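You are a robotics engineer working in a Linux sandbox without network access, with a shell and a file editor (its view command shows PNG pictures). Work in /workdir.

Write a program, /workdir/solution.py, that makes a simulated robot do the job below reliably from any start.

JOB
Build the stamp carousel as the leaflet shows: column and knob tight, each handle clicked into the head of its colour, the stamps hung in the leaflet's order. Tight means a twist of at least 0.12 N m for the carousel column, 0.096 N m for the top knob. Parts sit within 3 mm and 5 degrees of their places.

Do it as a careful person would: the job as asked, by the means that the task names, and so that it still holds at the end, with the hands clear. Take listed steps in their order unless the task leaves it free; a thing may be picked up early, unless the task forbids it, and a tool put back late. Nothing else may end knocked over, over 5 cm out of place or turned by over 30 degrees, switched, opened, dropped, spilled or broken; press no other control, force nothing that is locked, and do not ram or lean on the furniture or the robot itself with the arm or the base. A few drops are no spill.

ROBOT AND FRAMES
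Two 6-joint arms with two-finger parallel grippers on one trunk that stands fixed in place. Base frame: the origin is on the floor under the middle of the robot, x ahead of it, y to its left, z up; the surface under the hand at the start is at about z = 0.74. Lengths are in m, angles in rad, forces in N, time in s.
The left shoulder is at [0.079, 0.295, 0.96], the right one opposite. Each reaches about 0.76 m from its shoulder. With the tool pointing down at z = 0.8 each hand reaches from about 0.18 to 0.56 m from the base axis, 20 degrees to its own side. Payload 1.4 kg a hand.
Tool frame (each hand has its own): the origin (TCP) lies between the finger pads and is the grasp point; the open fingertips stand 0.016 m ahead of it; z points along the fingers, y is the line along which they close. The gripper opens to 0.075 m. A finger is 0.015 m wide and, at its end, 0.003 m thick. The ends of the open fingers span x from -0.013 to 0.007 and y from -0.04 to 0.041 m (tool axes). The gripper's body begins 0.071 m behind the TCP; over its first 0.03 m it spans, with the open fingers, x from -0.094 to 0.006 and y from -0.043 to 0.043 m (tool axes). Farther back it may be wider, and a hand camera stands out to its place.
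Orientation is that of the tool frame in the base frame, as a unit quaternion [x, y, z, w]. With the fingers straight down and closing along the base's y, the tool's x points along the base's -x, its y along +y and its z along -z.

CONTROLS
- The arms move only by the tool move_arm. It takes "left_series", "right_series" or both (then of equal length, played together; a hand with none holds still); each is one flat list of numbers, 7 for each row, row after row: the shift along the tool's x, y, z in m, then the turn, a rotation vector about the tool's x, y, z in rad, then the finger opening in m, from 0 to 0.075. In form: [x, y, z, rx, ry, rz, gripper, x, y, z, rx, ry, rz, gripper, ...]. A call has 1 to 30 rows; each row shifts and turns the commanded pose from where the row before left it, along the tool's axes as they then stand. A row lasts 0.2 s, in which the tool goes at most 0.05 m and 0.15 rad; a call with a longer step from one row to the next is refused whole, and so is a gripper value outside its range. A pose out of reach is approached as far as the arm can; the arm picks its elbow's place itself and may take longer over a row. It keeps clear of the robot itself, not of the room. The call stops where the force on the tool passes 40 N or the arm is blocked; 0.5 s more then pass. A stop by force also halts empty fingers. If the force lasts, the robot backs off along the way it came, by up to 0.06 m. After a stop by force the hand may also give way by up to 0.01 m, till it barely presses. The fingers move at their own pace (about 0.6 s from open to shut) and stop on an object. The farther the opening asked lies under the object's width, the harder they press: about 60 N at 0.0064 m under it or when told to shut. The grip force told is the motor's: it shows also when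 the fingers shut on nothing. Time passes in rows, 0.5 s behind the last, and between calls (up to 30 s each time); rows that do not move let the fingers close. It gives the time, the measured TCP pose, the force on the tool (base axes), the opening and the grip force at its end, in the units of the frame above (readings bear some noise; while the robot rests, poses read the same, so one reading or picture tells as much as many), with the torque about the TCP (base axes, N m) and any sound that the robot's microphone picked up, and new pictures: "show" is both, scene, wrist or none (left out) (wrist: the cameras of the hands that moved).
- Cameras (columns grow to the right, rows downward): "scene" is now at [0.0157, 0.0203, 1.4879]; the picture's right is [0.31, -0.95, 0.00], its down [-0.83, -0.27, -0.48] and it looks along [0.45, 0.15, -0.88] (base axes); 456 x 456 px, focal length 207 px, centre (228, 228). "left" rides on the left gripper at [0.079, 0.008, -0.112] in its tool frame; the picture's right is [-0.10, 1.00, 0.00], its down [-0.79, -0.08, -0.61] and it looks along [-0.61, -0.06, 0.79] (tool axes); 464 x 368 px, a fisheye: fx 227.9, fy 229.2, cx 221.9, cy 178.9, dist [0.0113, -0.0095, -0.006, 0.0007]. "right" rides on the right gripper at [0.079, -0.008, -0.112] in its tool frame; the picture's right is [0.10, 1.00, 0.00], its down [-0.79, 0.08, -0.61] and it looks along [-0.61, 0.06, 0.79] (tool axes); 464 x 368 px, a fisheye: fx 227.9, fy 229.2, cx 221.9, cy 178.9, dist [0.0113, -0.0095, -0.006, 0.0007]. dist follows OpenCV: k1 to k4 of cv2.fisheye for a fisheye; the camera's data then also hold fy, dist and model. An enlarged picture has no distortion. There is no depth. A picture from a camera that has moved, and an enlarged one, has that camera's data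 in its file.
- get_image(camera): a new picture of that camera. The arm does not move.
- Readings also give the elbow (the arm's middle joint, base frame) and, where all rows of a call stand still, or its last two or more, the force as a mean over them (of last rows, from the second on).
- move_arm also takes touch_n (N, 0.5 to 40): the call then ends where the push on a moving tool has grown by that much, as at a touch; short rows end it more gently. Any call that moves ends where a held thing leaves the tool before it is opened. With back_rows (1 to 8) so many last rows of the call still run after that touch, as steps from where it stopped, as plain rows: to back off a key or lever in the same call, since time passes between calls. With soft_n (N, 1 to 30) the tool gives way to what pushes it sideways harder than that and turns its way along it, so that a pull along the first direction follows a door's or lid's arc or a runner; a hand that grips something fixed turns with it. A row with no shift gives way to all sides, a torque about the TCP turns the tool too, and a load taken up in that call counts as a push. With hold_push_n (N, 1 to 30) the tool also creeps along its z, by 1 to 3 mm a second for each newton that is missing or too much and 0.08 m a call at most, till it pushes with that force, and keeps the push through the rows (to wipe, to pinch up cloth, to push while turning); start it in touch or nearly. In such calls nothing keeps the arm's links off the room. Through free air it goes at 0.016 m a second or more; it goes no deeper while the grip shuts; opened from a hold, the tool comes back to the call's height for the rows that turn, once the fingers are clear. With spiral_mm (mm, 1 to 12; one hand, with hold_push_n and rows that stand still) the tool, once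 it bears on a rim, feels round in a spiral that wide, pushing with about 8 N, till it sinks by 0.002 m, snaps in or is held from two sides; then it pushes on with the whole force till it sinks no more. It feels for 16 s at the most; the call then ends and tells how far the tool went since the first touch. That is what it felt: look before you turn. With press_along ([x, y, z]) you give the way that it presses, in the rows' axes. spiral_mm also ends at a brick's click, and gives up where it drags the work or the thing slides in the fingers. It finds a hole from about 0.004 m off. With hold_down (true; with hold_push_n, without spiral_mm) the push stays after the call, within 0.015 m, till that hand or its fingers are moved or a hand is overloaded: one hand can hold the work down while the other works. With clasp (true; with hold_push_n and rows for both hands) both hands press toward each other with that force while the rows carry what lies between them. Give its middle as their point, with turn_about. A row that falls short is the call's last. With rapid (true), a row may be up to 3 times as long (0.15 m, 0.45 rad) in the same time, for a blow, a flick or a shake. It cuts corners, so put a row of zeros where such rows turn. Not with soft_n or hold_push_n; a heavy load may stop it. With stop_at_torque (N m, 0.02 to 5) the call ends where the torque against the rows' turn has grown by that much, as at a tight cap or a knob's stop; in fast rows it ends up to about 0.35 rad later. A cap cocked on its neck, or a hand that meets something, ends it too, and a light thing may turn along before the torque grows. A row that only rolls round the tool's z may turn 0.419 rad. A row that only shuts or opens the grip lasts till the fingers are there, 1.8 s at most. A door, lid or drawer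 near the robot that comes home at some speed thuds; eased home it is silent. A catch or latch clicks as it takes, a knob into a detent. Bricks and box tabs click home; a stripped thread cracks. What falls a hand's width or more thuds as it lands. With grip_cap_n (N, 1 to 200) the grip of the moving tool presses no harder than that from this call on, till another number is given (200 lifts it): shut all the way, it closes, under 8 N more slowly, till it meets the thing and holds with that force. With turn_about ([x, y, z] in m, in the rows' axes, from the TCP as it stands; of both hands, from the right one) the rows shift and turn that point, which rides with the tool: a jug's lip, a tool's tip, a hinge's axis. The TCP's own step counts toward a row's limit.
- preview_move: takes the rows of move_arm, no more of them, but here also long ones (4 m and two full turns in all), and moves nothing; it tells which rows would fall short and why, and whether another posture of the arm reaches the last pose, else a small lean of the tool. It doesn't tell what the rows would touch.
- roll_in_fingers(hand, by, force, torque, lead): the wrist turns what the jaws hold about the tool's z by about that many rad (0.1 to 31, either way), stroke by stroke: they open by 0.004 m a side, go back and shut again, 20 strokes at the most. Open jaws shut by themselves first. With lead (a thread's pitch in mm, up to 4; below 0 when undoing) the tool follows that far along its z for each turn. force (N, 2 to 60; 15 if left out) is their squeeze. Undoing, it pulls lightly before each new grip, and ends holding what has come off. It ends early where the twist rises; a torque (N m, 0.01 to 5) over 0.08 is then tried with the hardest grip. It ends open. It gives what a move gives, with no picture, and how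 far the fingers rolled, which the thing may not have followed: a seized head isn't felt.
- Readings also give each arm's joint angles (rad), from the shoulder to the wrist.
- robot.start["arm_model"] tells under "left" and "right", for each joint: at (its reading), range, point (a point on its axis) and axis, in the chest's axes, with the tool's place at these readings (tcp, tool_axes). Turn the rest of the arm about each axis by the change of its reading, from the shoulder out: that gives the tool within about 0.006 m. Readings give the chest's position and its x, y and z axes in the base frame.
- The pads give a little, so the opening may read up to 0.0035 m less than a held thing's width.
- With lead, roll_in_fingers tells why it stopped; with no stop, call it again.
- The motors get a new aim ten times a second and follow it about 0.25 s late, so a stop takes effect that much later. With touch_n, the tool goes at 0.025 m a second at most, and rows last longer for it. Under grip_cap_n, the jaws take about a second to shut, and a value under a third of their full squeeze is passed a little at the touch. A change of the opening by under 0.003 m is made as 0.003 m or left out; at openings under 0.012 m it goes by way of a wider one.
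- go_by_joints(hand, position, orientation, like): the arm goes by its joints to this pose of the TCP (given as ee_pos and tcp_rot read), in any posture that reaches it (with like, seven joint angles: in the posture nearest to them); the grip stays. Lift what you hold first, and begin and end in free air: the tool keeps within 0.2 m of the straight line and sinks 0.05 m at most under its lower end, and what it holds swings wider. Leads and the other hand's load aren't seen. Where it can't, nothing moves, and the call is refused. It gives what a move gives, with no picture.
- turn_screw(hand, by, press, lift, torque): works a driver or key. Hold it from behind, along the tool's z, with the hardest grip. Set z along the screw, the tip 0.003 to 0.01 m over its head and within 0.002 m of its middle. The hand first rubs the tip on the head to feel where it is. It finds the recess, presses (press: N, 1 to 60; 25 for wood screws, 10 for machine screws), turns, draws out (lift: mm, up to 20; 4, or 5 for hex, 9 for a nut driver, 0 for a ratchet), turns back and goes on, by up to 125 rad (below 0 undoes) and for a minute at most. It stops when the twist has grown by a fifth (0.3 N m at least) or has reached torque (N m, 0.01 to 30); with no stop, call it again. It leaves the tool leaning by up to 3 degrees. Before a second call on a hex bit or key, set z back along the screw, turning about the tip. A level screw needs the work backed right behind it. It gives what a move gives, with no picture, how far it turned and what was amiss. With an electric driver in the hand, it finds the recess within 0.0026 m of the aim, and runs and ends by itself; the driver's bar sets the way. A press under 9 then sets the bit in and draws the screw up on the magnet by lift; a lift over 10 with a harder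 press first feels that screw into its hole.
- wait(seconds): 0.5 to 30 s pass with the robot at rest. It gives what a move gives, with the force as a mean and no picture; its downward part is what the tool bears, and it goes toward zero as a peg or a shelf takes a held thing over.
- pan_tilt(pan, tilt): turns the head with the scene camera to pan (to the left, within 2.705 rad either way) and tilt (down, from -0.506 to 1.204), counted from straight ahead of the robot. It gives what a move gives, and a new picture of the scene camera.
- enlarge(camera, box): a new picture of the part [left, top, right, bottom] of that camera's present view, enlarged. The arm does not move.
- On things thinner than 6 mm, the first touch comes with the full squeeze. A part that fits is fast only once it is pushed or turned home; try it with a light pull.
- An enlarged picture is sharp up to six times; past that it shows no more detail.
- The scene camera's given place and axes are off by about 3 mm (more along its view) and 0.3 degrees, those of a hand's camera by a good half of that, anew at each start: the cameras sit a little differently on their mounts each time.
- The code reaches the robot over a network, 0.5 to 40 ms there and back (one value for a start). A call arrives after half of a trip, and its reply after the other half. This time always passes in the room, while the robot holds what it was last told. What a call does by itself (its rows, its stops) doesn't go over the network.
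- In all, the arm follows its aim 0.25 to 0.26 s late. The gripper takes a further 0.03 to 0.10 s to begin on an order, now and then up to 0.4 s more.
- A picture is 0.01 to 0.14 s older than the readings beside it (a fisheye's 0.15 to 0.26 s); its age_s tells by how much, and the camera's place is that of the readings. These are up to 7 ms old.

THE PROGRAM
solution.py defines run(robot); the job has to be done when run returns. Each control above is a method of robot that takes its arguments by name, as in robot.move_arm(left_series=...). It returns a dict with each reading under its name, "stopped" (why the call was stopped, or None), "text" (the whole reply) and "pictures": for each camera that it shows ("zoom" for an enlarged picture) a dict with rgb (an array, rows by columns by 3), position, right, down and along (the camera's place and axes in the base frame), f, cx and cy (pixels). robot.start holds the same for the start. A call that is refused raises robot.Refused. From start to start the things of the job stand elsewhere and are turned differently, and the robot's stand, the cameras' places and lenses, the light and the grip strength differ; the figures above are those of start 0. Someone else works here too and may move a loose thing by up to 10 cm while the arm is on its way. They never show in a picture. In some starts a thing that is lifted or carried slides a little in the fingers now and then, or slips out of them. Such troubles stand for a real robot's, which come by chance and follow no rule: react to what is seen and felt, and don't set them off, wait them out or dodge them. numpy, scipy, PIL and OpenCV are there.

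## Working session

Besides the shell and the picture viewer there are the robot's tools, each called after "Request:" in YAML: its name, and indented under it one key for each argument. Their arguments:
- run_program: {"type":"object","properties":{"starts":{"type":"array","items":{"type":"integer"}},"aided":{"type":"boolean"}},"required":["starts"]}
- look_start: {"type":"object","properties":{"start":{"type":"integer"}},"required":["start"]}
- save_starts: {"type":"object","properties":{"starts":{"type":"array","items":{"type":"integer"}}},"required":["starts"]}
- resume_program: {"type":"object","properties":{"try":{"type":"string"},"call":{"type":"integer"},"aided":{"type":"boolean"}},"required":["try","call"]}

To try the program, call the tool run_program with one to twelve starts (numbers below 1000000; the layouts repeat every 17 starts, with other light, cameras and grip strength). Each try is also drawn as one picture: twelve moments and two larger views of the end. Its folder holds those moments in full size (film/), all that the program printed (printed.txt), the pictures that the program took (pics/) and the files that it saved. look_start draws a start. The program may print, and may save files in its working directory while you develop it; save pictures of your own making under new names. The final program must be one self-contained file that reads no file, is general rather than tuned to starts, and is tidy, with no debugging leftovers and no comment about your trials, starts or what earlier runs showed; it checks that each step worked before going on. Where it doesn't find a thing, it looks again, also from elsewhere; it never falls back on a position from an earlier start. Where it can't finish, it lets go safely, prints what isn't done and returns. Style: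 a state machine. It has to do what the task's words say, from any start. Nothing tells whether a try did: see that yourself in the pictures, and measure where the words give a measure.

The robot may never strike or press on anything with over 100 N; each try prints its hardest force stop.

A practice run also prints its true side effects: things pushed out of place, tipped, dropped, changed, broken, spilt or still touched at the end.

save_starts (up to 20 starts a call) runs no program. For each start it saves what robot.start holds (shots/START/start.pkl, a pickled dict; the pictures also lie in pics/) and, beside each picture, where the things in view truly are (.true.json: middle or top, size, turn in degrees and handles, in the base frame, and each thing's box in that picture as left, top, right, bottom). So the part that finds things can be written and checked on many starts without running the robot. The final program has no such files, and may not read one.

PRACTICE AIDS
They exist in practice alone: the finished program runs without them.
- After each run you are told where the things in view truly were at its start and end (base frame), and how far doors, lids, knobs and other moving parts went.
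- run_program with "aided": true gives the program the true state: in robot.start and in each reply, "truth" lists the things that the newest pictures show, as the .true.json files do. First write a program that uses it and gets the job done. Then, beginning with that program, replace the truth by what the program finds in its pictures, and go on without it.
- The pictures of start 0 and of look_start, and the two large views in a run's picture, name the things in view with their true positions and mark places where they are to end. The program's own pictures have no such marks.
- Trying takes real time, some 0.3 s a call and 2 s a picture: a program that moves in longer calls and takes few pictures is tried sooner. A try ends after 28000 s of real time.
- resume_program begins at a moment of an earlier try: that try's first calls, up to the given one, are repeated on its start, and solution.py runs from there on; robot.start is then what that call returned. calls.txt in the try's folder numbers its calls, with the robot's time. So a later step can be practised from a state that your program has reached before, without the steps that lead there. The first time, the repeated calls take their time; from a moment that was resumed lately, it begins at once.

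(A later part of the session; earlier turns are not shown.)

Request:
run_program:
  starts: [1,2,3]

```text
start 1: the program ran to its end; ended at 462 s after 184 calls; force stops 0; side effects: none; picture: runs/043_start1/film.png
truly, at the start (base frame, m): carousel foot middle [0.51, -0.04, 0.757], turned 93.0 degrees; stamp wheel middle [0.518, 0.316, 0.752], turned 177.0 degrees; brass collar middle [0.428, 0.088, 0.745], turned 137.0 degrees; stamp head middle [0.318, -0.199, 0.752], turned 176.0 degrees; stamp head middle [0.393, -0.025, 0.752], turned -3.0 degrees; stamp head middle [0.417, -0.193, 0.752], turned -134.0 degrees; stamp head middle [0.358, -0.126, 0.752], turned -45.0 degrees; stamp head middle [0.413, -0.122, 0.752], turned 12.0 degrees; stamp head middle [0.428, -0.358, 0.752], turned 51.0 degrees; carousel column middle [0.355, 0.236, 0.751], turned -179.0 degrees; top knob middle [0.452, 0.186, 0.754], turned -18.0 degrees; stamp handle middle [0.357, -0.284, 0.752], turned -165.0 degrees; stamp handle middle [0.599, 0.133, 0.752], turned -155.0 degrees; stamp handle middle [0.515, 0.109, 0.752], turned -27.0 degrees; stamp handle middle [0.725, -0.24, 0.752], turned 107.0 degrees; stamp handle middle [0.547, -0.315, 0.752], turned -177.0 degrees
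truly, at the end (base frame, m): carousel foot middle [0.51, -0.04, 0.757], turned 93.0 degrees; stamp wheel middle [0.518, 0.316, 0.752], turned 177.0 degrees; brass collar middle [0.428, 0.088, 0.745], turned 137.0 degrees; stamp head middle [0.318, -0.199, 0.752], turned 176.0 degrees; stamp head middle [0.393, -0.025, 0.752], turned -3.0 degrees; stamp head middle [0.417, -0.193, 0.752], turned -134.0 degrees; stamp head middle [0.358, -0.126, 0.752], turned -45.0 degrees; stamp head middle [0.413, -0.122, 0.752], turned 12.0 degrees; stamp head middle [0.428, -0.358, 0.752], turned 51.0 degrees; carousel column middle [0.355, 0.236, 0.751], turned -179.0 degrees; top knob middle [0.452, 0.186, 0.754], turned -18.0 degrees; stamp handle middle [0.357, -0.284, 0.752], turned -165.0 degrees; stamp handle middle [0.599, 0.133, 0.752], turned -155.0 degrees; stamp handle middle [0.515, 0.109, 0.752], turned -27.0 degrees; stamp handle middle [0.725, -0.24, 0.752], turned 107.0 degrees; stamp handle middle [0.547, -0.315, 0.752], turned -177.0 degrees

start 2: the program ran to its end; ended at 434 s after 182 calls; force stops 0; side effects: none; picture: runs/043_start2/film.png
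truly, at the start (base frame, m): carousel foot middle [0.458, 0.078, 0.757], turned -3.0 degrees; stamp wheel middle [0.541, 0.35, 0.752], turned 18.0 degrees; brass collar middle [0.531, 0.2, 0.745], turned -131.0 degrees; stamp head middle [0.332, 0.068, 0.752], turned -180.0 degrees; stamp head middle [0.369, -0.306, 0.752], turned 154.0 degrees; stamp head middle [0.425, -0.206, 0.752], turned 147.0 degrees; stamp head middle [0.441, -0.298, 0.752], turned 47.0 degrees; stamp head middle [0.402, -0.15, 0.752], turned 63.0 degrees; stamp head middle [0.525, -0.02, 0.752], turned -129.0 degrees; carousel column middle [0.629, 0.118, 0.751], turned -155.0 degrees; top knob middle [0.578, 0.147, 0.754], turned -72.0 degrees; stamp handle middle [0.535, -0.306, 0.752], turned -5.0 degrees; stamp handle middle [0.438, -0.091, 0.752], turned -45.0 degrees; stamp handle middle [0.616, -0.018, 0.752], turned 52.0 degrees; stamp handle middle [0.334, 0.232, 0.752], turned 64.0 degrees; stamp handle middle [0.693, -0.263, 0.752], turned 140.0 degrees
truly, at the end (base frame, m): carousel foot middle [0.458, 0.078, 0.757], turned -3.0 degrees; stamp wheel middle [0.541, 0.35, 0.752], turned 18.0 degrees; stamp head middle [0.332, 0.068, 0.752], turned -180.0 degrees; stamp head middle [0.369, -0.306, 0.752], turned 154.0 degrees; stamp head middle [0.425, -0.206, 0.752], turned 147.0 degrees; stamp head middle [0.441, -0.298, 0.752], turned 47.0 degrees; stamp head middle [0.402, -0.15, 0.752], turned 63.0 degrees; stamp head middle [0.525, -0.02, 0.752], turned -129.0 degrees; carousel column middle [0.629, 0.118, 0.751], turned -155.0 degrees; top knob middle [0.578, 0.147, 0.754], turned -72.0 degrees; stamp handle middle [0.535, -0.306, 0.752], turned -5.0 degrees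; stamp handle middle [0.438, -0.091, 0.752], turned -45.0 degrees; stamp handle middle [0.616, -0.018, 0.752], turned 52.0 degrees; stamp handle middle [0.334, 0.232, 0.752], turned 64.0 degrees; stamp handle middle [0.693, -0.263, 0.752], turned 140.0 degrees; stamp handle middle [0.41, -0.03, 0.752], turned 174.0 degrees

start 3: the program ran to its end; ended at 460 s after 181 calls; force stops 0; side effects: none; picture: runs/043_start3/film.png
truly, at the start (base frame, m): carousel foot middle [0.56, 0.157, 0.757], turned 130.0 degrees; stamp wheel middle [0.5, 0.452, 0.752], turned -113.0 degrees; brass collar middle [0.524, 0.293, 0.745], turned 112.0 degrees; stamp head middle [0.353, 0.045, 0.752], turned 151.0 degrees; stamp head middle [0.453, -0.115, 0.752], turned 91.0 degrees; stamp head middle [0.414, -0.044, 0.752], turned 169.0 degrees; stamp head middle [0.693, -0.081, 0.752], turned 49.0 degrees; stamp head middle [0.335, -0.048, 0.752], turned 5.0 degrees; stamp head middle [0.339, -0.209, 0.752], turned 106.0 degrees; carousel column middle [0.355, 0.197, 0.751], turned -180.0 degrees; top knob middle [0.408, 0.108, 0.754], turned 54.0 degrees; stamp handle middle [0.51, -0.184, 0.752], turned -123.0 degrees; stamp handle middle [0.438, -0.221, 0.752], turned -118.0 degrees; stamp handle middle [0.413, 0.05, 0.752], turned -73.0 degrees; stamp handle middle [0.385, -0.125, 0.752], turned -97.0 degrees; stamp handle middle [0.432, 0.183, 0.752], turned -57.0 degrees
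truly, at the end (base frame, m): carousel foot middle [0.56, 0.157, 0.757], turned 130.0 degrees; stamp wheel middle [0.5, 0.452, 0.752], turned -113.0 degrees; brass collar middle [0.524, 0.293, 0.745], turned 112.0 degrees; stamp head middle [0.353, 0.045, 0.752], turned 151.0 degrees; stamp head middle [0.453, -0.115, 0.752], turned 91.0 degrees; stamp head middle [0.414, -0.044, 0.752], turned 169.0 degrees; stamp head middle [0.693, -0.081, 0.752], turned 49.0 degrees; stamp head middle [0.335, -0.048, 0.752], turned 5.0 degrees; stamp head middle [0.339, -0.209, 0.752], turned 106.0 degrees; carousel column middle [0.355, 0.197, 0.751], turned -180.0 degrees; top knob middle [0.408, 0.108, 0.754], turned 54.0 degrees; stamp handle middle [0.51, -0.184, 0.752], turned -123.0 degrees; stamp handle middle [0.438, -0.221, 0.752], turned -118.0 degrees; stamp handle middle [0.413, 0.05, 0.752], turned -73.0 degrees; stamp handle middle [0.705, -0.152, 0.752], turned 134.0 degrees; stamp handle middle [0.385, -0.125, 0.752], turned -97.0 degrees
```

```bash
cd /workdir; ls dev dev/src; wc -l dev/src/*.py; ls runs | tail -5; df -h /workdir | tail -1
```

```text
dev:
__pycache__
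build.py
calb.py
colb.py
colb2.py
dbg.py
ds.py
dv.py
exp.py
hand.py
kin.py
kin0.py
lay.py
lib.py
pl.py
rect.py
shapefit.py
shapes.py
src
t.py
t2.py
t3.py
vis.py

dev/src:
10_geometry.py
15_shapes.py
20_vision.py
25_finding.py
30_arm.py
35_planning.py
40_hands.py
  189 dev/src/10_geometry.py
  181 dev/src/15_shapes.py
  258 dev/src/20_vision.py
  137 dev/src/25_finding.py
  220 dev/src/30_arm.py
  191 dev/src/35_planning.py
  284 dev/src/40_hands.py
 1460 total
041_start0
042_start0
043_start1
043_start2
043_start3
/dev/vda        252G  2.4G   79G   3% /
```

```bash
cd /workdir/dev; cat src/10_geometry.py src/15_shapes.py
```

```text
from contextlib import suppress
from functools import cached_property

import cv2
import numpy as np
from scipy.spatial.transform import Rotation as Rot

TABLE = 0.74
UP = np.array([0.0, 0.0, 1.0])


# ---------------------------------------------------------------- geometry

def norm(v):
    return np.linalg.norm(v, axis=-1)


def unit(v):
    v = np.asarray(v, float)
    return v / np.maximum(norm(v), 1e-12)[..., None]


def flat(v):
    return np.asarray(v, float) * [1, 1, 0]


def bearing(angle):
    return np.stack([np.cos(angle), np.sin(angle), 0 * np.asarray(angle, float)], -1)


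def rot(v):
    return Rot.from_rotvec(v).as_matrix()


def rotvec(R):
    return Rot.from_matrix(R).as_rotvec()


def pose(R=np.eye(3), p=(0, 0, 0)):
    R, p = np.asarray(R), np.asarray(p)
    T = np.zeros(np.broadcast_shapes(R.shape[:-2], p.shape[:-1]) + (4, 4))
    T[..., :3, :3], T[..., :3, 3], T[..., 3, 3] = R, p, 1
    return T


def inv(T):
    R = np.swapaxes(T[..., :3, :3], -1, -2)
    return pose(R, -(R @ T[..., :3, 3:])[..., 0])


def carry(T, P):
    return np.asarray(P) @ T[:3, :3].T + T[:3, 3]


def shifted(T, by):
    return pose(p=by) @ T


def moved(T, twist, about):
    """T after a shift (twist[:3]) and a turn (twist[3:]) about a point."""
    R = rot(twist[3:])
    return pose(R, about + twist[:3] - R @ about) @ T


def turned(T, turn, about):
    return moved(T, np.r_[0, 0, 0, turn], about)


def swing(a, b):
    """The least turn that takes direction a to direction b."""
    axis = np.cross(a, b)
    return unit(axis) * np.arctan2(norm(axis), a @ b)


def slant(T):
    return np.arccos(np.clip(T[2, 2], -1, 1))


def slide(A, B, about=(0, 0, 0), step=0.01):
    """Poses from A to B, with a point (in their own frame) on a straight line."""
    turn = rotvec(B[:3, :3] @ A[:3, :3].T)
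    p, q = carry(A, about), carry(B, about)
    count = int(max(norm(q - p) / step, norm(turn) / (8 * step))) + 1
    return np.array([moved(A, np.r_[q - p, turn] * t, p) for t in np.arange(1, count + 1) / count])


# ---------------------------------------------------------------- kinematics

SHOULDER = {'left': np.array([0.06, 0.3, 0.96]), 'right': np.array([0.06, -0.3, 0.96])}
UPPER, FORE, FORE_BEND = 0.264, np.hypot(0.245, 0.06), np.arctan2(0.06, 0.245)
WRIST, HAND = 0.074, np.array([0.044, 0.0, 0.1663])
LOWEST = np.array([-2.5, -1.536, 0.42, -1.536, -1.536, -2.059])
HIGHEST = np.array([2.5, 2.059, 3.054, 1.536, 1.536, 2.059])


def chain(side, a):
    """Tool pose, and a point and the axis of each joint, for joint angles of shape (..., 6)."""
    a = np.asarray(a, float)
    out, across = bearing(a[..., 0]), bearing(a[..., 0] + np.pi / 2)
    a2, a3, a4, a5, a6 = (a[..., j, None] for j in range(1, 6))

    def ray(angle):
        return np.sin(angle) * out + np.cos(angle) * UP

    shoulder = SHOULDER[side] + 0.02 * out
    elbow = shoulder + UPPER * ray(a2)
    wrist = elbow + FORE * ray(a2 + a3 - FORE_BEND)
    u, k = ray(a2 + a3 + a4), ray(a2 + a3 + a4 - np.pi / 2)
    centre = wrist + WRIST * u
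    z = np.cos(a5) * u + np.sin(a5) * across
    x = -np.cos(a6) * k - np.sin(a6) * (np.cos(a5) * across - np.sin(a5) * u)
    R = np.stack([x, np.cross(z, x), z], -1)
    points = np.stack([SHOULDER[side] + 0 * out, shoulder, elbow, wrist, centre, centre], -2)
    return pose(R, centre + R @ HAND), points, np.stack([UP + 0 * out, across, across, across, k, -z], -2)


def jacobian(side, a, point=None):
    T, points, axes = chain(side, a)
    return np.vstack([np.cross(axes, (T[:3, 3] if point is None else point) - points).T, axes.T])


def inverse_chain(side, T):
    """Elbow-up joint angles for tool poses of shape (..., 4, 4); NaN where out of reach."""
    x, z = T[..., :3, 0], T[..., :3, 2]
    d = T[..., :3, 3] - T[..., :3, :3] @ HAND - SHOULDER[side]
    a1 = np.arctan2(d[..., 1], d[..., 0])
    out, across = bearing(a1), bearing(a1 + np.pi / 2)
    a5 = np.arcsin(np.clip((z * across).sum(-1), -1, 1))
    pitch = np.arctan2((z * out).sum(-1), z[..., 2]) % (2 * np.pi)
    s, c = np.sin(pitch), np.cos(pitch)
    r, h = (d * out).sum(-1) - 0.02 - WRIST * s, d[..., 2] - WRIST * c
    cosine = (r * r + h * h - UPPER ** 2 - FORE ** 2) / (2 * UPPER * FORE)
    bend = np.arccos(np.where(np.abs(cosine) <= 1, cosine, np.nan))
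    a2 = np.arctan2(r, h) - np.arctan2(FORE * np.sin(bend), UPPER + FORE * cosine)
    xo, xa, xu = (x * out).sum(-1), (x * across).sum(-1), x[..., 2]
    a6 = np.arctan2(np.sin(a5) * (s * xo + c * xu) - np.cos(a5) * xa, c * xo - s * xu)
    return np.stack([a1, a2, bend + FORE_BEND, pitch - a2 - bend - FORE_BEND, a5, a6], -1)


def gravity_load(side, a):
    """Rough torque of the arm's own weight at each joint."""
    T, p, axes = chain(side, a)
    centres = np.array([(p[1] + p[2]) / 2, (p[2] + p[3]) / 2, (p[3] + p[4]) / 2, p[4], carry(T, [-0.04, 0, -0.08])])
    beyond = np.array([1.3, 1.0, 0.45, 0.35, 0.7]) * 9.81 * (np.arange(1, 6) >= np.arange(6)[:, None])
    return (np.cross(beyond @ centres - beyond.sum(1)[:, None] * p, -UP) * axes).sum(1)


def read_joints(side, reply):
    """Motor angles, sharpened by the finer readings of the tool and the elbow."""
    s, q = (1 if side == 'right' else -1), reply[side + '_joint angles']
    q = np.array([s * q[0], q[1], q[3], q[4], s * (np.pi / 2 - q[5]), -s * q[6]])
    T, points, axes = chain(side, q)
    J, elbow = jacobian(side, q), np.zeros((3, 6))
    elbow[:, :2] = np.cross(axes[:2], points[2] - points[:2]).T
    turn = rotvec(Rot.from_quat(reply[side + '_tcp_rot']).as_matrix() @ T[:3, :3].T)
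    A = np.vstack([7 * J[:3], J[3:], 7 * elbow, np.eye(6)])
    b = np.r_[7 * (reply[side + '_ee_pos'] - T[:3, 3]), turn, 7 * (reply[side + '_elbow'] - points[2]), np.zeros(6)]
    return q + np.linalg.lstsq(A, b, rcond=None)[0]


def camera_mount(side):
    s = 1 if side == 'left' else -1
    right, along = unit([-0.0975 * s, 0.9952, 0]), np.array([-0.6094, -0.0597 * s, 0.7906])
    along = unit(along - right * (right @ along))
    return pose(np.column_stack([right, np.cross(along, right), along]), [0.079, 0.0077 * s, -0.1127])


def tool_axes(heading, lean=0.0):
    """Tool pointing down, its camera on the side away from the heading, its tip leaning to the heading."""
    heading, lean = np.broadcast_arrays(np.asarray(heading, float), np.asarray(lean, float))
    y = bearing(heading + np.pi / 2)
    z = np.sin(lean)[..., None] * bearing(heading) - np.cos(lean)[..., None] * UP
    return np.stack([np.cross(y, z), y, z], -1)


# Slices through a finger: z, x of its front and back edge, y of its inner and outer face.
FINGER = np.array([(16, 4, -6, 0, 2.5), (5, 5, -12, 0, 4.5), (-10, 5, -21, 0, 8), (-33, 6, -49, 1, 19),
                   (-50, 6, -84, 2, 27), (-62, 6, -97, 2, 29)]) / 1000


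def hand_blocks(opening):
    """The hand as convex blocks of corner points, in the tool frame."""
    blocks = [np.array([(x, y, z) for x in (0.006, -0.097) for y in (-0.055, 0.055) for z in (-0.06, -0.085)])]
    for s in (1, -1):
        rings = [[(x, s * (opening / 2 + y), z) for x in (x0, x1) for y in (y0, y1)] for z, x0, x1, y0, y1 in FINGER]
        blocks += [np.array(a + b) for a, b in zip(rings, rings[1:])]
    return blocks


# ---------------------------------------------------------------- shapes of the parts

def strokes(lines, step):
    """Points and tangents along straight lines given by their ends."""
    P, D = [np.zeros((0, 3))], [np.zeros((0, 3))]
    for a, b in np.asarray(lines, float):
        count = int(np.clip(norm(b - a) / step, 0, 40))
        P.append(a + (b - a) * ((np.arange(count) + 0.5) / max(count, 1))[:, None])
        D.append(np.tile(unit(b - a), (count, 1)))
    return np.vstack(P), np.vstack(D)


class Round:
    """A solid of revolution about z. Its outline runs from bottom to top; all sizes are given in mm.

    rims are the mouths of holes (facing up or down) and steps, bulb is the height of its thickest place, tilts are the ways it can rest."""

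    CELL, ROOM = 0.0005, 0.04

    def __init__(self, outline, rims=(), bulb=0, tilts=(0,)):
        self.outline = np.array(outline, float) / 1000
        self.rims = np.array(rims, float).reshape(-1, 3) / [1000, 1000, 1]
        self.bulb, self.tilts = bulb / 1000 * UP, np.radians(tilts)
        self.length, self.radius = self.outline[-1, 1], self.outline[:, 0].max()
        self.middle, self.size = UP * self.length / 2, np.hypot(self.radius, self.length / 2)
        step = np.diff(self.outline, axis=0)
        self.sides, self.normals = norm(step), unit(np.c_[step[:, 1], -step[:, 0]])
        self.levels = self.outline[:, 1] + np.arange(len(self.outline)) * 1e-9
        cells = np.stack(np.meshgrid(np.arange(0, self.radius + self.ROOM, self.CELL),
                                     np.arange(-self.ROOM, self.length + self.ROOM, self.CELL), indexing='ij'), -1)
        off = cells[:, :, None] - self.outline[:-1]
        off -= step * np.clip((off * step).sum(-1) / self.sides ** 2, 0, 1)[..., None]
        self.field = norm(off).min(-1) * np.where(cells[..., 0] < self.radius_at(cells[..., 1]), -1, 1)

    def radius_at(self, z):
        return np.interp(z, self.levels, self.outline[:, 0], left=-1, right=-1)

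    def distance(self, P):
        cell = np.stack([np.hypot(P[..., 0], P[..., 1]), P[..., 2] + self.ROOM], -1) / self.CELL
        kept = np.clip(cell, 0, np.array(self.field.shape) - 1)
        index = kept.round().astype(int)
        return self.field[index[..., 0], index[..., 1]] + norm(cell - kept) * self.CELL * 0.8

    def resting(self, tilt, yaw, floor=TABLE):
        """Its pose at rest with the bulb over the origin; yaw is the way that its bottom end points."""
        T = pose(rot(UP * yaw) @ rot([0, -tilt, 0]))
        return shifted(T, UP * (floor - self.lowest(T)) - flat(carry(T, self.bulb)))

    def lowest(self, T):
        r, z = self.outline.T
        return T[2, 3] + np.min(z * T[2, 2] - r * np.hypot(T[2, 0], T[2, 1]))

    def blocks(self):
        """Convex blocks of corner points that make up the solid."""
        ring = bearing(np.linspace(0, 2 * np.pi, 32, endpoint=False))
        rings = [r * ring + z * UP for r, z in self.outline[1:-1]]
        return [np.vstack(pair) for pair in zip(rings, rings[1:])]

    def skin(self, step=0.005):
        P = strokes([(r0 * bearing(0) + z0 * UP, r1 * bearing(0) + z1 * UP)
                     for (r0, z0), (r1, z1) in zip(self.outline, self.outline[1:])], step)[0][:, ::2]
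        return np.vstack([r * bearing(np.linspace(0, 2 * np.pi, int(4 + 3 * r / step) * 2, endpoint=False)) + z * UP
                          for r, z in np.vstack([P, self.outline[1:-1]])])

    def hides(self, P, eye, margin=0.0):
        """Whether the solid lies between the eye and each point (own frame)."""
        way = unit(eye - P)
        nearest = ((self.middle - P) * way).sum(1)
        lo, hi = np.maximum(nearest - self.size, 0.0008), nearest + self.size
        tried = (hi > lo) & (norm(P + nearest[:, None] * way - self.middle) < self.size + margin)
        t = lo[tried, None] + (hi - lo)[tried, None] * np.linspace(0, 1, 64) ** 1.5
        Q = P[tried, None] + t[..., None] * way[tried, None]
        tried[tried] = (np.hypot(Q[..., 0], Q[..., 1]) < self.radius_at(Q[..., 2]) + margin).any(1)
        return tried

    def edges(self, eye, step):
        """Points and tangents of the edges seen from the eye (own frame); the solid lies to their right."""
        P, D = [], []
        er, ea = np.hypot(eye[0], eye[1]), np.arctan2(eye[1], eye[0])

        def circle(r):
            return ea + np.linspace(0, 2 * np.pi, int(np.clip(2 * np.pi * r / step, 12, 140)), endpoint=False)

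        def add(r, z, a, out, upright=False):
            P.append(np.c_[r * np.cos(a), r * np.sin(a), z + 0 * a])
            along = out[0] * UP - out[1] * bearing(a) if upright else bearing(a + np.pi / 2)
            D.append(along * np.sign((np.cross(along, out[0] * bearing(a) + out[1] * UP) * (eye - P[-1])).sum(1))[:, None])

        for i, (r, z) in enumerate(self.outline[1:-1], 1):
            n0, n1 = self.normals[i - 1], self.normals[i]
            a = circle(r)
            w0, w1 = ((n[0] * (er * np.cos(a - ea) - r) + n[1] * (eye[2] - z)) * side / norm(eye)
                      for n, side in zip((n0, n1), self.sides[i - 1:]))
            if n0[0] * n1[1] - n0[1] * n1[0] > 0:
                add(r, z, a[(w0 * w1 < 0) | (np.minimum(w0, w1) > step) & (n0 @ n1 < 0.35)], n0 + n1)
        for i, n in enumerate(self.normals):
            (r0, z0), (r1, z1) = self.outline[i:i + 2]
            c = (r0 - n[1] * (eye[2] - z0) / n[0]) / max(er, 1e-9) if n[0] > 0.05 else 2
            count = int(self.sides[i] / step * np.hypot(er, 1e-9) / norm(eye))
            if abs(c) < 1 and count:
                t = (np.arange(count) + 0.5) / count
                for side in (1, -1):
                    add(r0 + t * (r1 - r0), z0 + t * (z1 - z0), ea + side * np.arccos(c) + 0 * t, n, True)
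        for r, z, facing in self.rims:
            if not facing or (eye[2] - z) * facing > 0.15 * er:
                add(r, z, circle(r), (-1, 0) if facing else (0, 1))
        P, D = np.vstack(P), np.vstack(D)
        seen = ~self.hides(P, eye, -0.0001)
        return P[seen], D[seen]


class Wheel(Round):
    """The disc with its hub and its six slots, the first of them along x."""

    SLOT = np.array([(79.5, -9.5, 0), (76, -6.2, 0), (52, -6.2, 0), (52, 6.2, 0), (76, 6.2, 0), (79.5, 9.5, 0)]) / 1000
    THICK = 0.004

    def edges(self, eye, step):
        P, D = super().edges(eye, step)
        keep = (np.hypot(P[:, 0], P[:, 1]) < 0.07) | (np.cos(6 * np.arctan2(P[:, 1], P[:, 0])) < 0.7)
        lines = []
        for k in range(6):
            corners = self.SLOT @ rot(UP * k * np.pi / 3).T
            for a, b in zip(corners, corners[1:]):
                faces = np.cross(b - a, UP) @ (eye - a) > 0
                lines.append(np.array([a, b]) + UP * self.THICK * (faces != (eye[2] > 0)))
        Q, E = strokes(lines, step)
        seen = ~self.hides(Q + UP * 0.005, eye)
        return np.vstack([P[keep], Q[seen]]), np.vstack([D[keep], E[seen]])


class Slab:
    """A box centred over its origin, with ellipses (x, y and half axes) marked on its top; sizes in mm."""

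    def __init__(self, size, marks):
        self.half, self.marks = np.array(size) / 2000, np.array(marks) / 1000
        self.middle, self.size = self.half * UP, norm(self.half)
        self.bulb = self.middle

    def distance(self, P):
        out = np.abs(P - self.middle) - self.half
        return norm(np.maximum(out, 0)) + np.minimum(out.max(-1), 0)

    def blocks(self):
        return [self.middle + self.half * [(x, y, z) for x in (1, -1) for y in (1, -1) for z in (1, -1)]]

    def hides(self, P, eye, margin=0.0):
        t = (self.middle + np.array([self.half, -self.half])[:, None] - P) / (unit(eye - P) + 1e-12)
        return t.max(0).min(1) > np.maximum(t.min(0).max(1), 0.0008)

    def edges(self, eye, step):
        lines, seen = [], eye - self.middle
        for along in range(3):
            i, j = (along + 1) % 3, (along + 2) % 3
            for si, sj in ((1, 1), (1, -1), (-1, 1), (-1, -1)):
                wi = (si * seen[i] - self.half[i]) / norm(seen) * 2 * self.half[j]
                wj = (sj * seen[j] - self.half[j]) / norm(seen) * 2 * self.half[i]
                if wi * wj < 0 or min(wi, wj) > step:
                    corner = np.zeros((2, 3))
                    corner[:, i], corner[:, j], corner[:, along] = si, sj, (1, -1)
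                    lines.append(self.middle + self.half * corner)
        P, D = strokes(lines, step)
        for x, y, a, b in self.marks if seen[2] > 0 else ():
            t = np.linspace(0, 2 * np.pi, int(np.clip(6 * a / step, 8, 40)), endpoint=False)
            P = np.vstack([P, bearing(t) * [a, b, 0] + [x, y, 2 * self.half[2]]])
            D = np.vstack([D, unit(bearing(t + np.pi / 2) * [a, b, 0])])
        return P, D


HEAD = Round([(0, 0), (14, 0), (14, 1.5), (15, 1.5), (15, 23.7), (0, 23.7)], [(4.5, 23.7, 1)], 12, (0, 90))
HANDLE = Round([(0, 0), (2.6, 0), (3.8, 1.4), (3.8, 10), (8.7, 10), (8.7, 13.8), (4.9, 13.8), (4.9, 40), (10.7, 40),
                (13, 46), (13, 57.5), (8.2, 62), (0, 64.8)], (), 51.5, (83.1,))
COLUMN = Round([(0, 0), (15, 0), (15, 14), (9, 20), (9, 95), (5, 95), (5, 129.3), (4.4, 130), (2.7, 130), (2.7, 141),
                (1.9, 142), (0, 142)], [(4.5, 0, -1), (15, 14, 0), (9, 20, 0), (9, 95, 0)], 60, (94.2,))
KNOB = Round([(0, 0), (9.6, 0), (9.6, 14), (14, 14), (14.7, 15.2), (14.7, 26.3), (12.7, 28), (0, 28)], (), 18)
COLLAR = Round([(0, 0), (11.9, 0), (11.9, 11), (0, 11)], [(5.5, 11, 1), (5.5, 0, -1)], 5.5)
FOOT = Round([(0, 0), (55.5, 0), (55.5, 11.7), (54.8, 12.7), (53, 13.3), (14, 22), (3.9, 22), (3.9, 32), (3, 34), (0, 34)])
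WHEEL = Wheel([(0, 0), (80, 0), (80, 4), (14, 4), (14, 24), (0, 24)], [(5.5, 24, 1)])
BLOCK = Slab((110, 180, 16), [(x, y, 4.5, 4.5) for x in (31, -31) for y in (65, 0, -65)])
LEAFLET = Slab((300, 422, 2), [(68, 164, 22, 36), (-106, -119.5, 34, 34)])
LEAFLET_LEAN = 0.534
```

```bash
cd /workdir/dev; cat src/30_arm.py
```

```text
# ---------------------------------------------------------------- one arm

class Setback(Exception):
    """A step did not go as meant; the job looks round and takes it up again."""


STIFFNESS = np.array([80, 80, 80, 12, 10, 10])


class Calibration:
    """How the true arm differs from its readings, learnt from sightings by the hand camera.

    A joint has an offset, sags under the arm's weight, gives under its motor's pull (the aim less the reading),
    and has play."""

    BASE, MOUNT, OFFSET, SAG, GIVE, PLAY = (slice(6 * k, 6 * k + 6) for k in range(6))
    USUAL = np.r_[np.zeros(18), 0, 0, 0, 3, 2, 0, -250, -90, -40, -150, -180, -150, 1.5, 0, 0, 1.5, 1.2, 1] / 1000
    SPREAD = np.r_[20, 20, 20, 25, 25, 25, 1.5, 1.5, 1.5, 3, 3, 3, 30, 40, 40, 60, 60, 60,
                   0.1, 1.5, 2, 5, 5, 3, 70, 40, 30, 60, 60, 60, 0.5, 0.1, 0.1, 1.5, 1.5, 1.5] / 1000

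    def __init__(self, side):
        self.side, self.sightings = side, []
        self.use(self.USUAL.copy())

    def use(self, x):
        self.x = x
        self.base = moved(np.eye(4), x[self.BASE], SHOULDER[self.side])
        self.mount = camera_mount(self.side) @ moved(np.eye(4), x[self.MOUNT], np.zeros(3))

    def causes(self, q, pull):
        load = gravity_load(self.side, q)
        return np.array([np.ones(6), load, pull, np.tanh((load / STIFFNESS - pull) / [0.0015, 1, 1, 0.005, 0.005, 0.005])])

    def error(self, causes):
        return (self.x[12:].reshape(4, 6) * causes).sum(0)

    def learn(self, q, pull, camera, info):
        floor = np.diag(np.repeat([0.0004, 0.0015], 3) ** 2)
        info = np.linalg.inv(np.linalg.inv(info + np.eye(6)) + floor)
        self.sightings = self.sightings[:10] + self.sightings[10:][-30:] + [(q, self.causes(q, pull), camera, info)]
        for _ in range(4 if len(self.sightings) < 10 else 1):
            H = np.diag(self.SPREAD ** -2.0)
            b = H @ (self.USUAL - self.x)
            for q, causes, camera, info in self.sightings:
                a = q + self.error(causes)
                own = chain(self.side, a)[0] @ self.mount
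                T = self.base @ own
                Jq = np.kron(np.eye(2), self.base[:3, :3]) @ jacobian(self.side, a, own[:3, 3])
                Jb = np.eye(6)
                Jb[:3, 3:] = np.cross(np.eye(3), T[:3, 3] - SHOULDER[self.side]).T
                J = np.hstack([Jb, np.kron(np.eye(2), T[:3, :3]), *(Jq * cause for cause in causes)])
                miss = np.r_[camera[:3, 3] - T[:3, 3], rotvec(camera[:3, :3] @ T[:3, :3].T)]
                W = info / (1 + miss @ info @ miss / 30)
                H, b = H + J.T @ W @ J, b + J.T @ W @ miss
            self.use(self.x + np.linalg.solve(H, b))


class Arm:
    """Moves one arm in true joint angles (a), making up for its friction and its calibration."""

    LEAST_STEP = np.array([1.0, 7.0, 4.0, 3.0, 3.0, 2.0]) / 1000
    EARLY = np.array([0, 0, 0, 0.4, 0.5, 0.5])
    RESTING_PULL = np.array([0.5, 0, 0, 0, 0.3, 0.3])

    def __init__(self, robot, side):
        self.robot, self.side, self.cal = robot, side, Calibration(side)
        self.lead = np.array([[11.5, 20, 12, 11, 14, 14], [-11.5, -27, -13, -14, -14, -14]]) / 1000
        self.take_readings(robot.start)
        self.grip, self.weight = min(self.opening, 0.075), 0.0
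        self.reset_aim()

    def take_readings(self, reply):
        self.q, self.opening, self.reply = read_joints(self.side, reply), reply[self.side + '_opening'], reply

    @property
    def a(self):
        return self.q + self.cal.error(self.cal.causes(self.q, self.aim - self.q))

    @property
    def T(self):
        return self.pose_at(self.a)

    @property
    def camera(self):
        return self.T @ self.cal.mount

    def pose_at(self, a):
        return self.cal.base @ chain(self.side, a)[0]

    def room_to_move(self, a):
        q = a - self.cal.x[Calibration.OFFSET]
        return np.minimum(q - LOWEST, HIGHEST - q)

    def joints_for(self, T, spare=0.035):
        a = inverse_chain(self.side, inv(self.cal.base) @ T)
        return np.where(np.all(self.room_to_move(a) > spare, -1)[..., None], a, np.nan)

    def send(self, aims, grip, **options):
        """Command the motors through these angles. Long steps are split, and no rounding of a row is left to add up."""
        rows = []
        for aim in aims:
            aim = np.clip(aim, LOWEST - [0, 0, 0.08, 0, 0, 0] + 0.004, HIGHEST - 0.004)
            for count in range(1, 40):
                T = chain(self.side, np.linspace(self.aim, aim, count + 1))[0]
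                steps = inv(T[:-1]) @ T[1:]
                if norm(steps[:, :3, 3]).max() < 0.048 and norm(rotvec(steps[:, :3, :3])).max() < 0.145:
                    break
            for goal in T[1:]:
                step = inv(self.told) @ goal
                rows.append(np.r_[step[:3, 3], rotvec(step[:3, :3]), grip].round(4))
                self.told = self.told @ pose(rot(rows[-1][3:6]), rows[-1][:3])
            self.aim = aim
        self.grip = grip
        for first in range(0, len(rows), 30):
            self.take_readings(self.robot.move_arm(**{self.side + '_series': np.ravel(rows[first:first + 30]).tolist()}, **options))
            if self.reply['stopped']:
                reason = self.reply['stopped']
                self.reset_aim()
                raise Setback('the %s arm stopped: %s' % (self.side, reason))

    def reset_aim(self):
        """Set the commanded pose to where the arm is."""
        T = chain(self.side, self.q)[0]
        position, orientation = T[:3, 3].round(4), Rot.from_matrix(T[:3, :3]).as_quat().round(4)
        self.aim, self.told = self.q, pose(Rot.from_quat(orientation).as_matrix(), position)
        with suppress(self.robot.Refused):
            self.take_readings(self.robot.go_by_joints(hand=self.side, position=position.tolist(), orientation=orientation.tolist()))

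    def aim_for(self, a, force):
        """The aims that hold these true angles, friction apart, while the tool gives a force."""
        pull = jacobian(self.side, a)[:3].T @ (force + self.weight * UP) / STIFFNESS
        return a + pull - self.cal.error(self.cal.causes(a - self.cal.x[Calibration.OFFSET], pull))

    def follow(self, path, grip=None, force=(0, 0, 0), dwell=2, **options):
        """Lead each motor past its friction along true joint angles. Gives what each fell short by, and its last run."""
        rest = self.lead.mean(0) + self.RESTING_PULL * np.ptp(self.lead, axis=0) / 2
        aims, lead, now, run = [], rest, self.a, np.zeros(6)
        for a in path:
            step = np.where(np.abs(a - now) > 0.0007, a - now, 0)
            lead = np.where(step > 0, self.lead[0], np.where(step < 0, self.lead[1], lead))
            now, run = now + step, np.where(step * run < 0, 0, run) + step
            aims.append(self.aim_for(now, force) + lead)
        aims = list(aims + self.EARLY * np.diff([*path, path[-1]], axis=0))
        aims += [aims[-1]] * dwell + [aims[-1] - lead + rest]
        self.send(aims, self.grip if grip is None else grip, **options)
        return now - self.a, run

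    def move(self, path, grip=None, least=0.008, **options):
        """Follow a path through free air, and learn the friction from what it falls short by."""
        short, run = self.follow(path, grip, **options)
        if np.abs(short).max() > 0.04:
            self.reset_aim()
            raise Setback('the %s arm did not get to where it was sent' % self.side)
        change = 0.5 * np.clip(short, -0.008, 0.008)
        self.lead = np.array([np.clip(self.lead[0] + change * (run > least), 0.003, 0.045),
                              np.clip(self.lead[1] + change * (run < -least), -0.05, -0.003)])

    def line(self, T, about=(0, 0, 0), step=0.006):
        """Joint angles on a straight way to the tool pose T."""
        path = self.joints_for(slide(self.T, T, about, step), 0.0)
        if np.isnan(path).any():
            raise Setback('a straight move is out of reach of the %s arm' % self.side)
        return path

    def settle(self, T, about=(0, 0, 0), within=0.0006, tries=5):
        """Bring a point of the tool over its place in T by small steps of as few joints as will do."""
        scale, lead = np.array([1, 1, 0.35, 0.04, 0.04, 0.02]), self.lead
        for left in range(tries, -1, -1):
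            now = self.T
            miss = scale * np.r_[carry(T, about) - carry(now, about), rotvec(T[:3, :3] @ now[:3, :3].T)]
            if not left or norm(miss[:3]) < within and norm(miss[3:]) < 0.001:
                break
            a = self.a
            J = scale[:, None] * (np.kron(np.eye(2), self.cal.base[:3, :3]) @
                                  jacobian(self.side, a, carry(chain(self.side, a)[0], about)))
            steps = []
            for used in (np.arange(1, 64)[:, None] >> np.arange(6)) & 1:
                step = np.linalg.lstsq(J * used, miss, rcond=None)[0] * used
                doubt = used * (0.001 + np.maximum(self.LEAST_STEP - np.abs(step), 0))
                steps.append((np.sum((J @ step - miss) ** 2) + np.sum((J * doubt) ** 2), step))
            self.move([a + min(steps, key=lambda entry: entry[0])[1]], least=0.001)
        self.lead = lead
        return norm(miss[:3]) < 1.5 * within

    def take_aim(self, tip, goal, within=0.0004):
        """Set the arm so that the shoulder alone would lower a point of the tool to the goal. Gives the angles there.

        Short steps stick, so a joint that is off backs away and takes a run-up."""
        extra = np.zeros(6)
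        for left in range(8, -1, -1):
            a = self.a
            point = carry(chain(self.side, a)[0], tip)
            J = self.cal.base[:3, :3] @ jacobian(self.side, a, point)[:3]
            levers = np.cross(unit(J[:, 0]), unit(J[:, 1])) @ J
            used = [0, 1, 3 if abs(levers[3]) > 0.5 * abs(levers[2]) else 2]
            step = np.zeros(6)
            step[used] = np.linalg.solve(J[:, used], goal - carry(self.cal.base, point))
            if np.abs(step).max() > 0.08:
                raise Setback('the %s arm is not where it should be' % self.side)
            levers[:2] = norm(J[:, 0]), 0
            off = np.abs(step * levers) > within * (1 + (left < 4) / 2)
            if not left or not off.any():
                return a + step * (np.arange(6) == 1)
            run_up = 0.004 * off * np.where(J[2] > 0.02, 1, -1)
            self.follow([a + (step + extra) * off + k * run_up for k in (3, 3, 2, 1, 0)], dwell=1)
            extra += 0.5 * off * np.clip(a + step - self.a, -0.008, 0.008)

    def paced(self, corners, step=0.035, turn=0.12):
        """Joint angles for each row through the corners, easing in and out."""
        corners = np.array([self.a, *corners])
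        fine = np.concatenate([corners[:1]] + [np.linspace(a, b, 9)[1:] for a, b in zip(corners, corners[1:])])
        T = chain(self.side, fine)[0]
        steps = inv(T[:-1]) @ T[1:]
        time = np.r_[0, np.cumsum(np.maximum(norm(steps[:, :3, 3]) / step, norm(rotvec(steps[:, :3, :3])) / turn) + 1e-9)]
        t = np.linspace(0, 1, int(time[-1] * 1.2) + 3)[1:]
        t = time[-1] * (t - 0.8 * np.sin(2 * np.pi * t) / (2 * np.pi) * np.abs(1 - 2 * t))
        return np.stack([np.interp(t, time, fine[:, j]) for j in range(6)], 1)

    def set_grip(self, opening, **options):
        self.send([self.aim] * 2, opening, **options)
```

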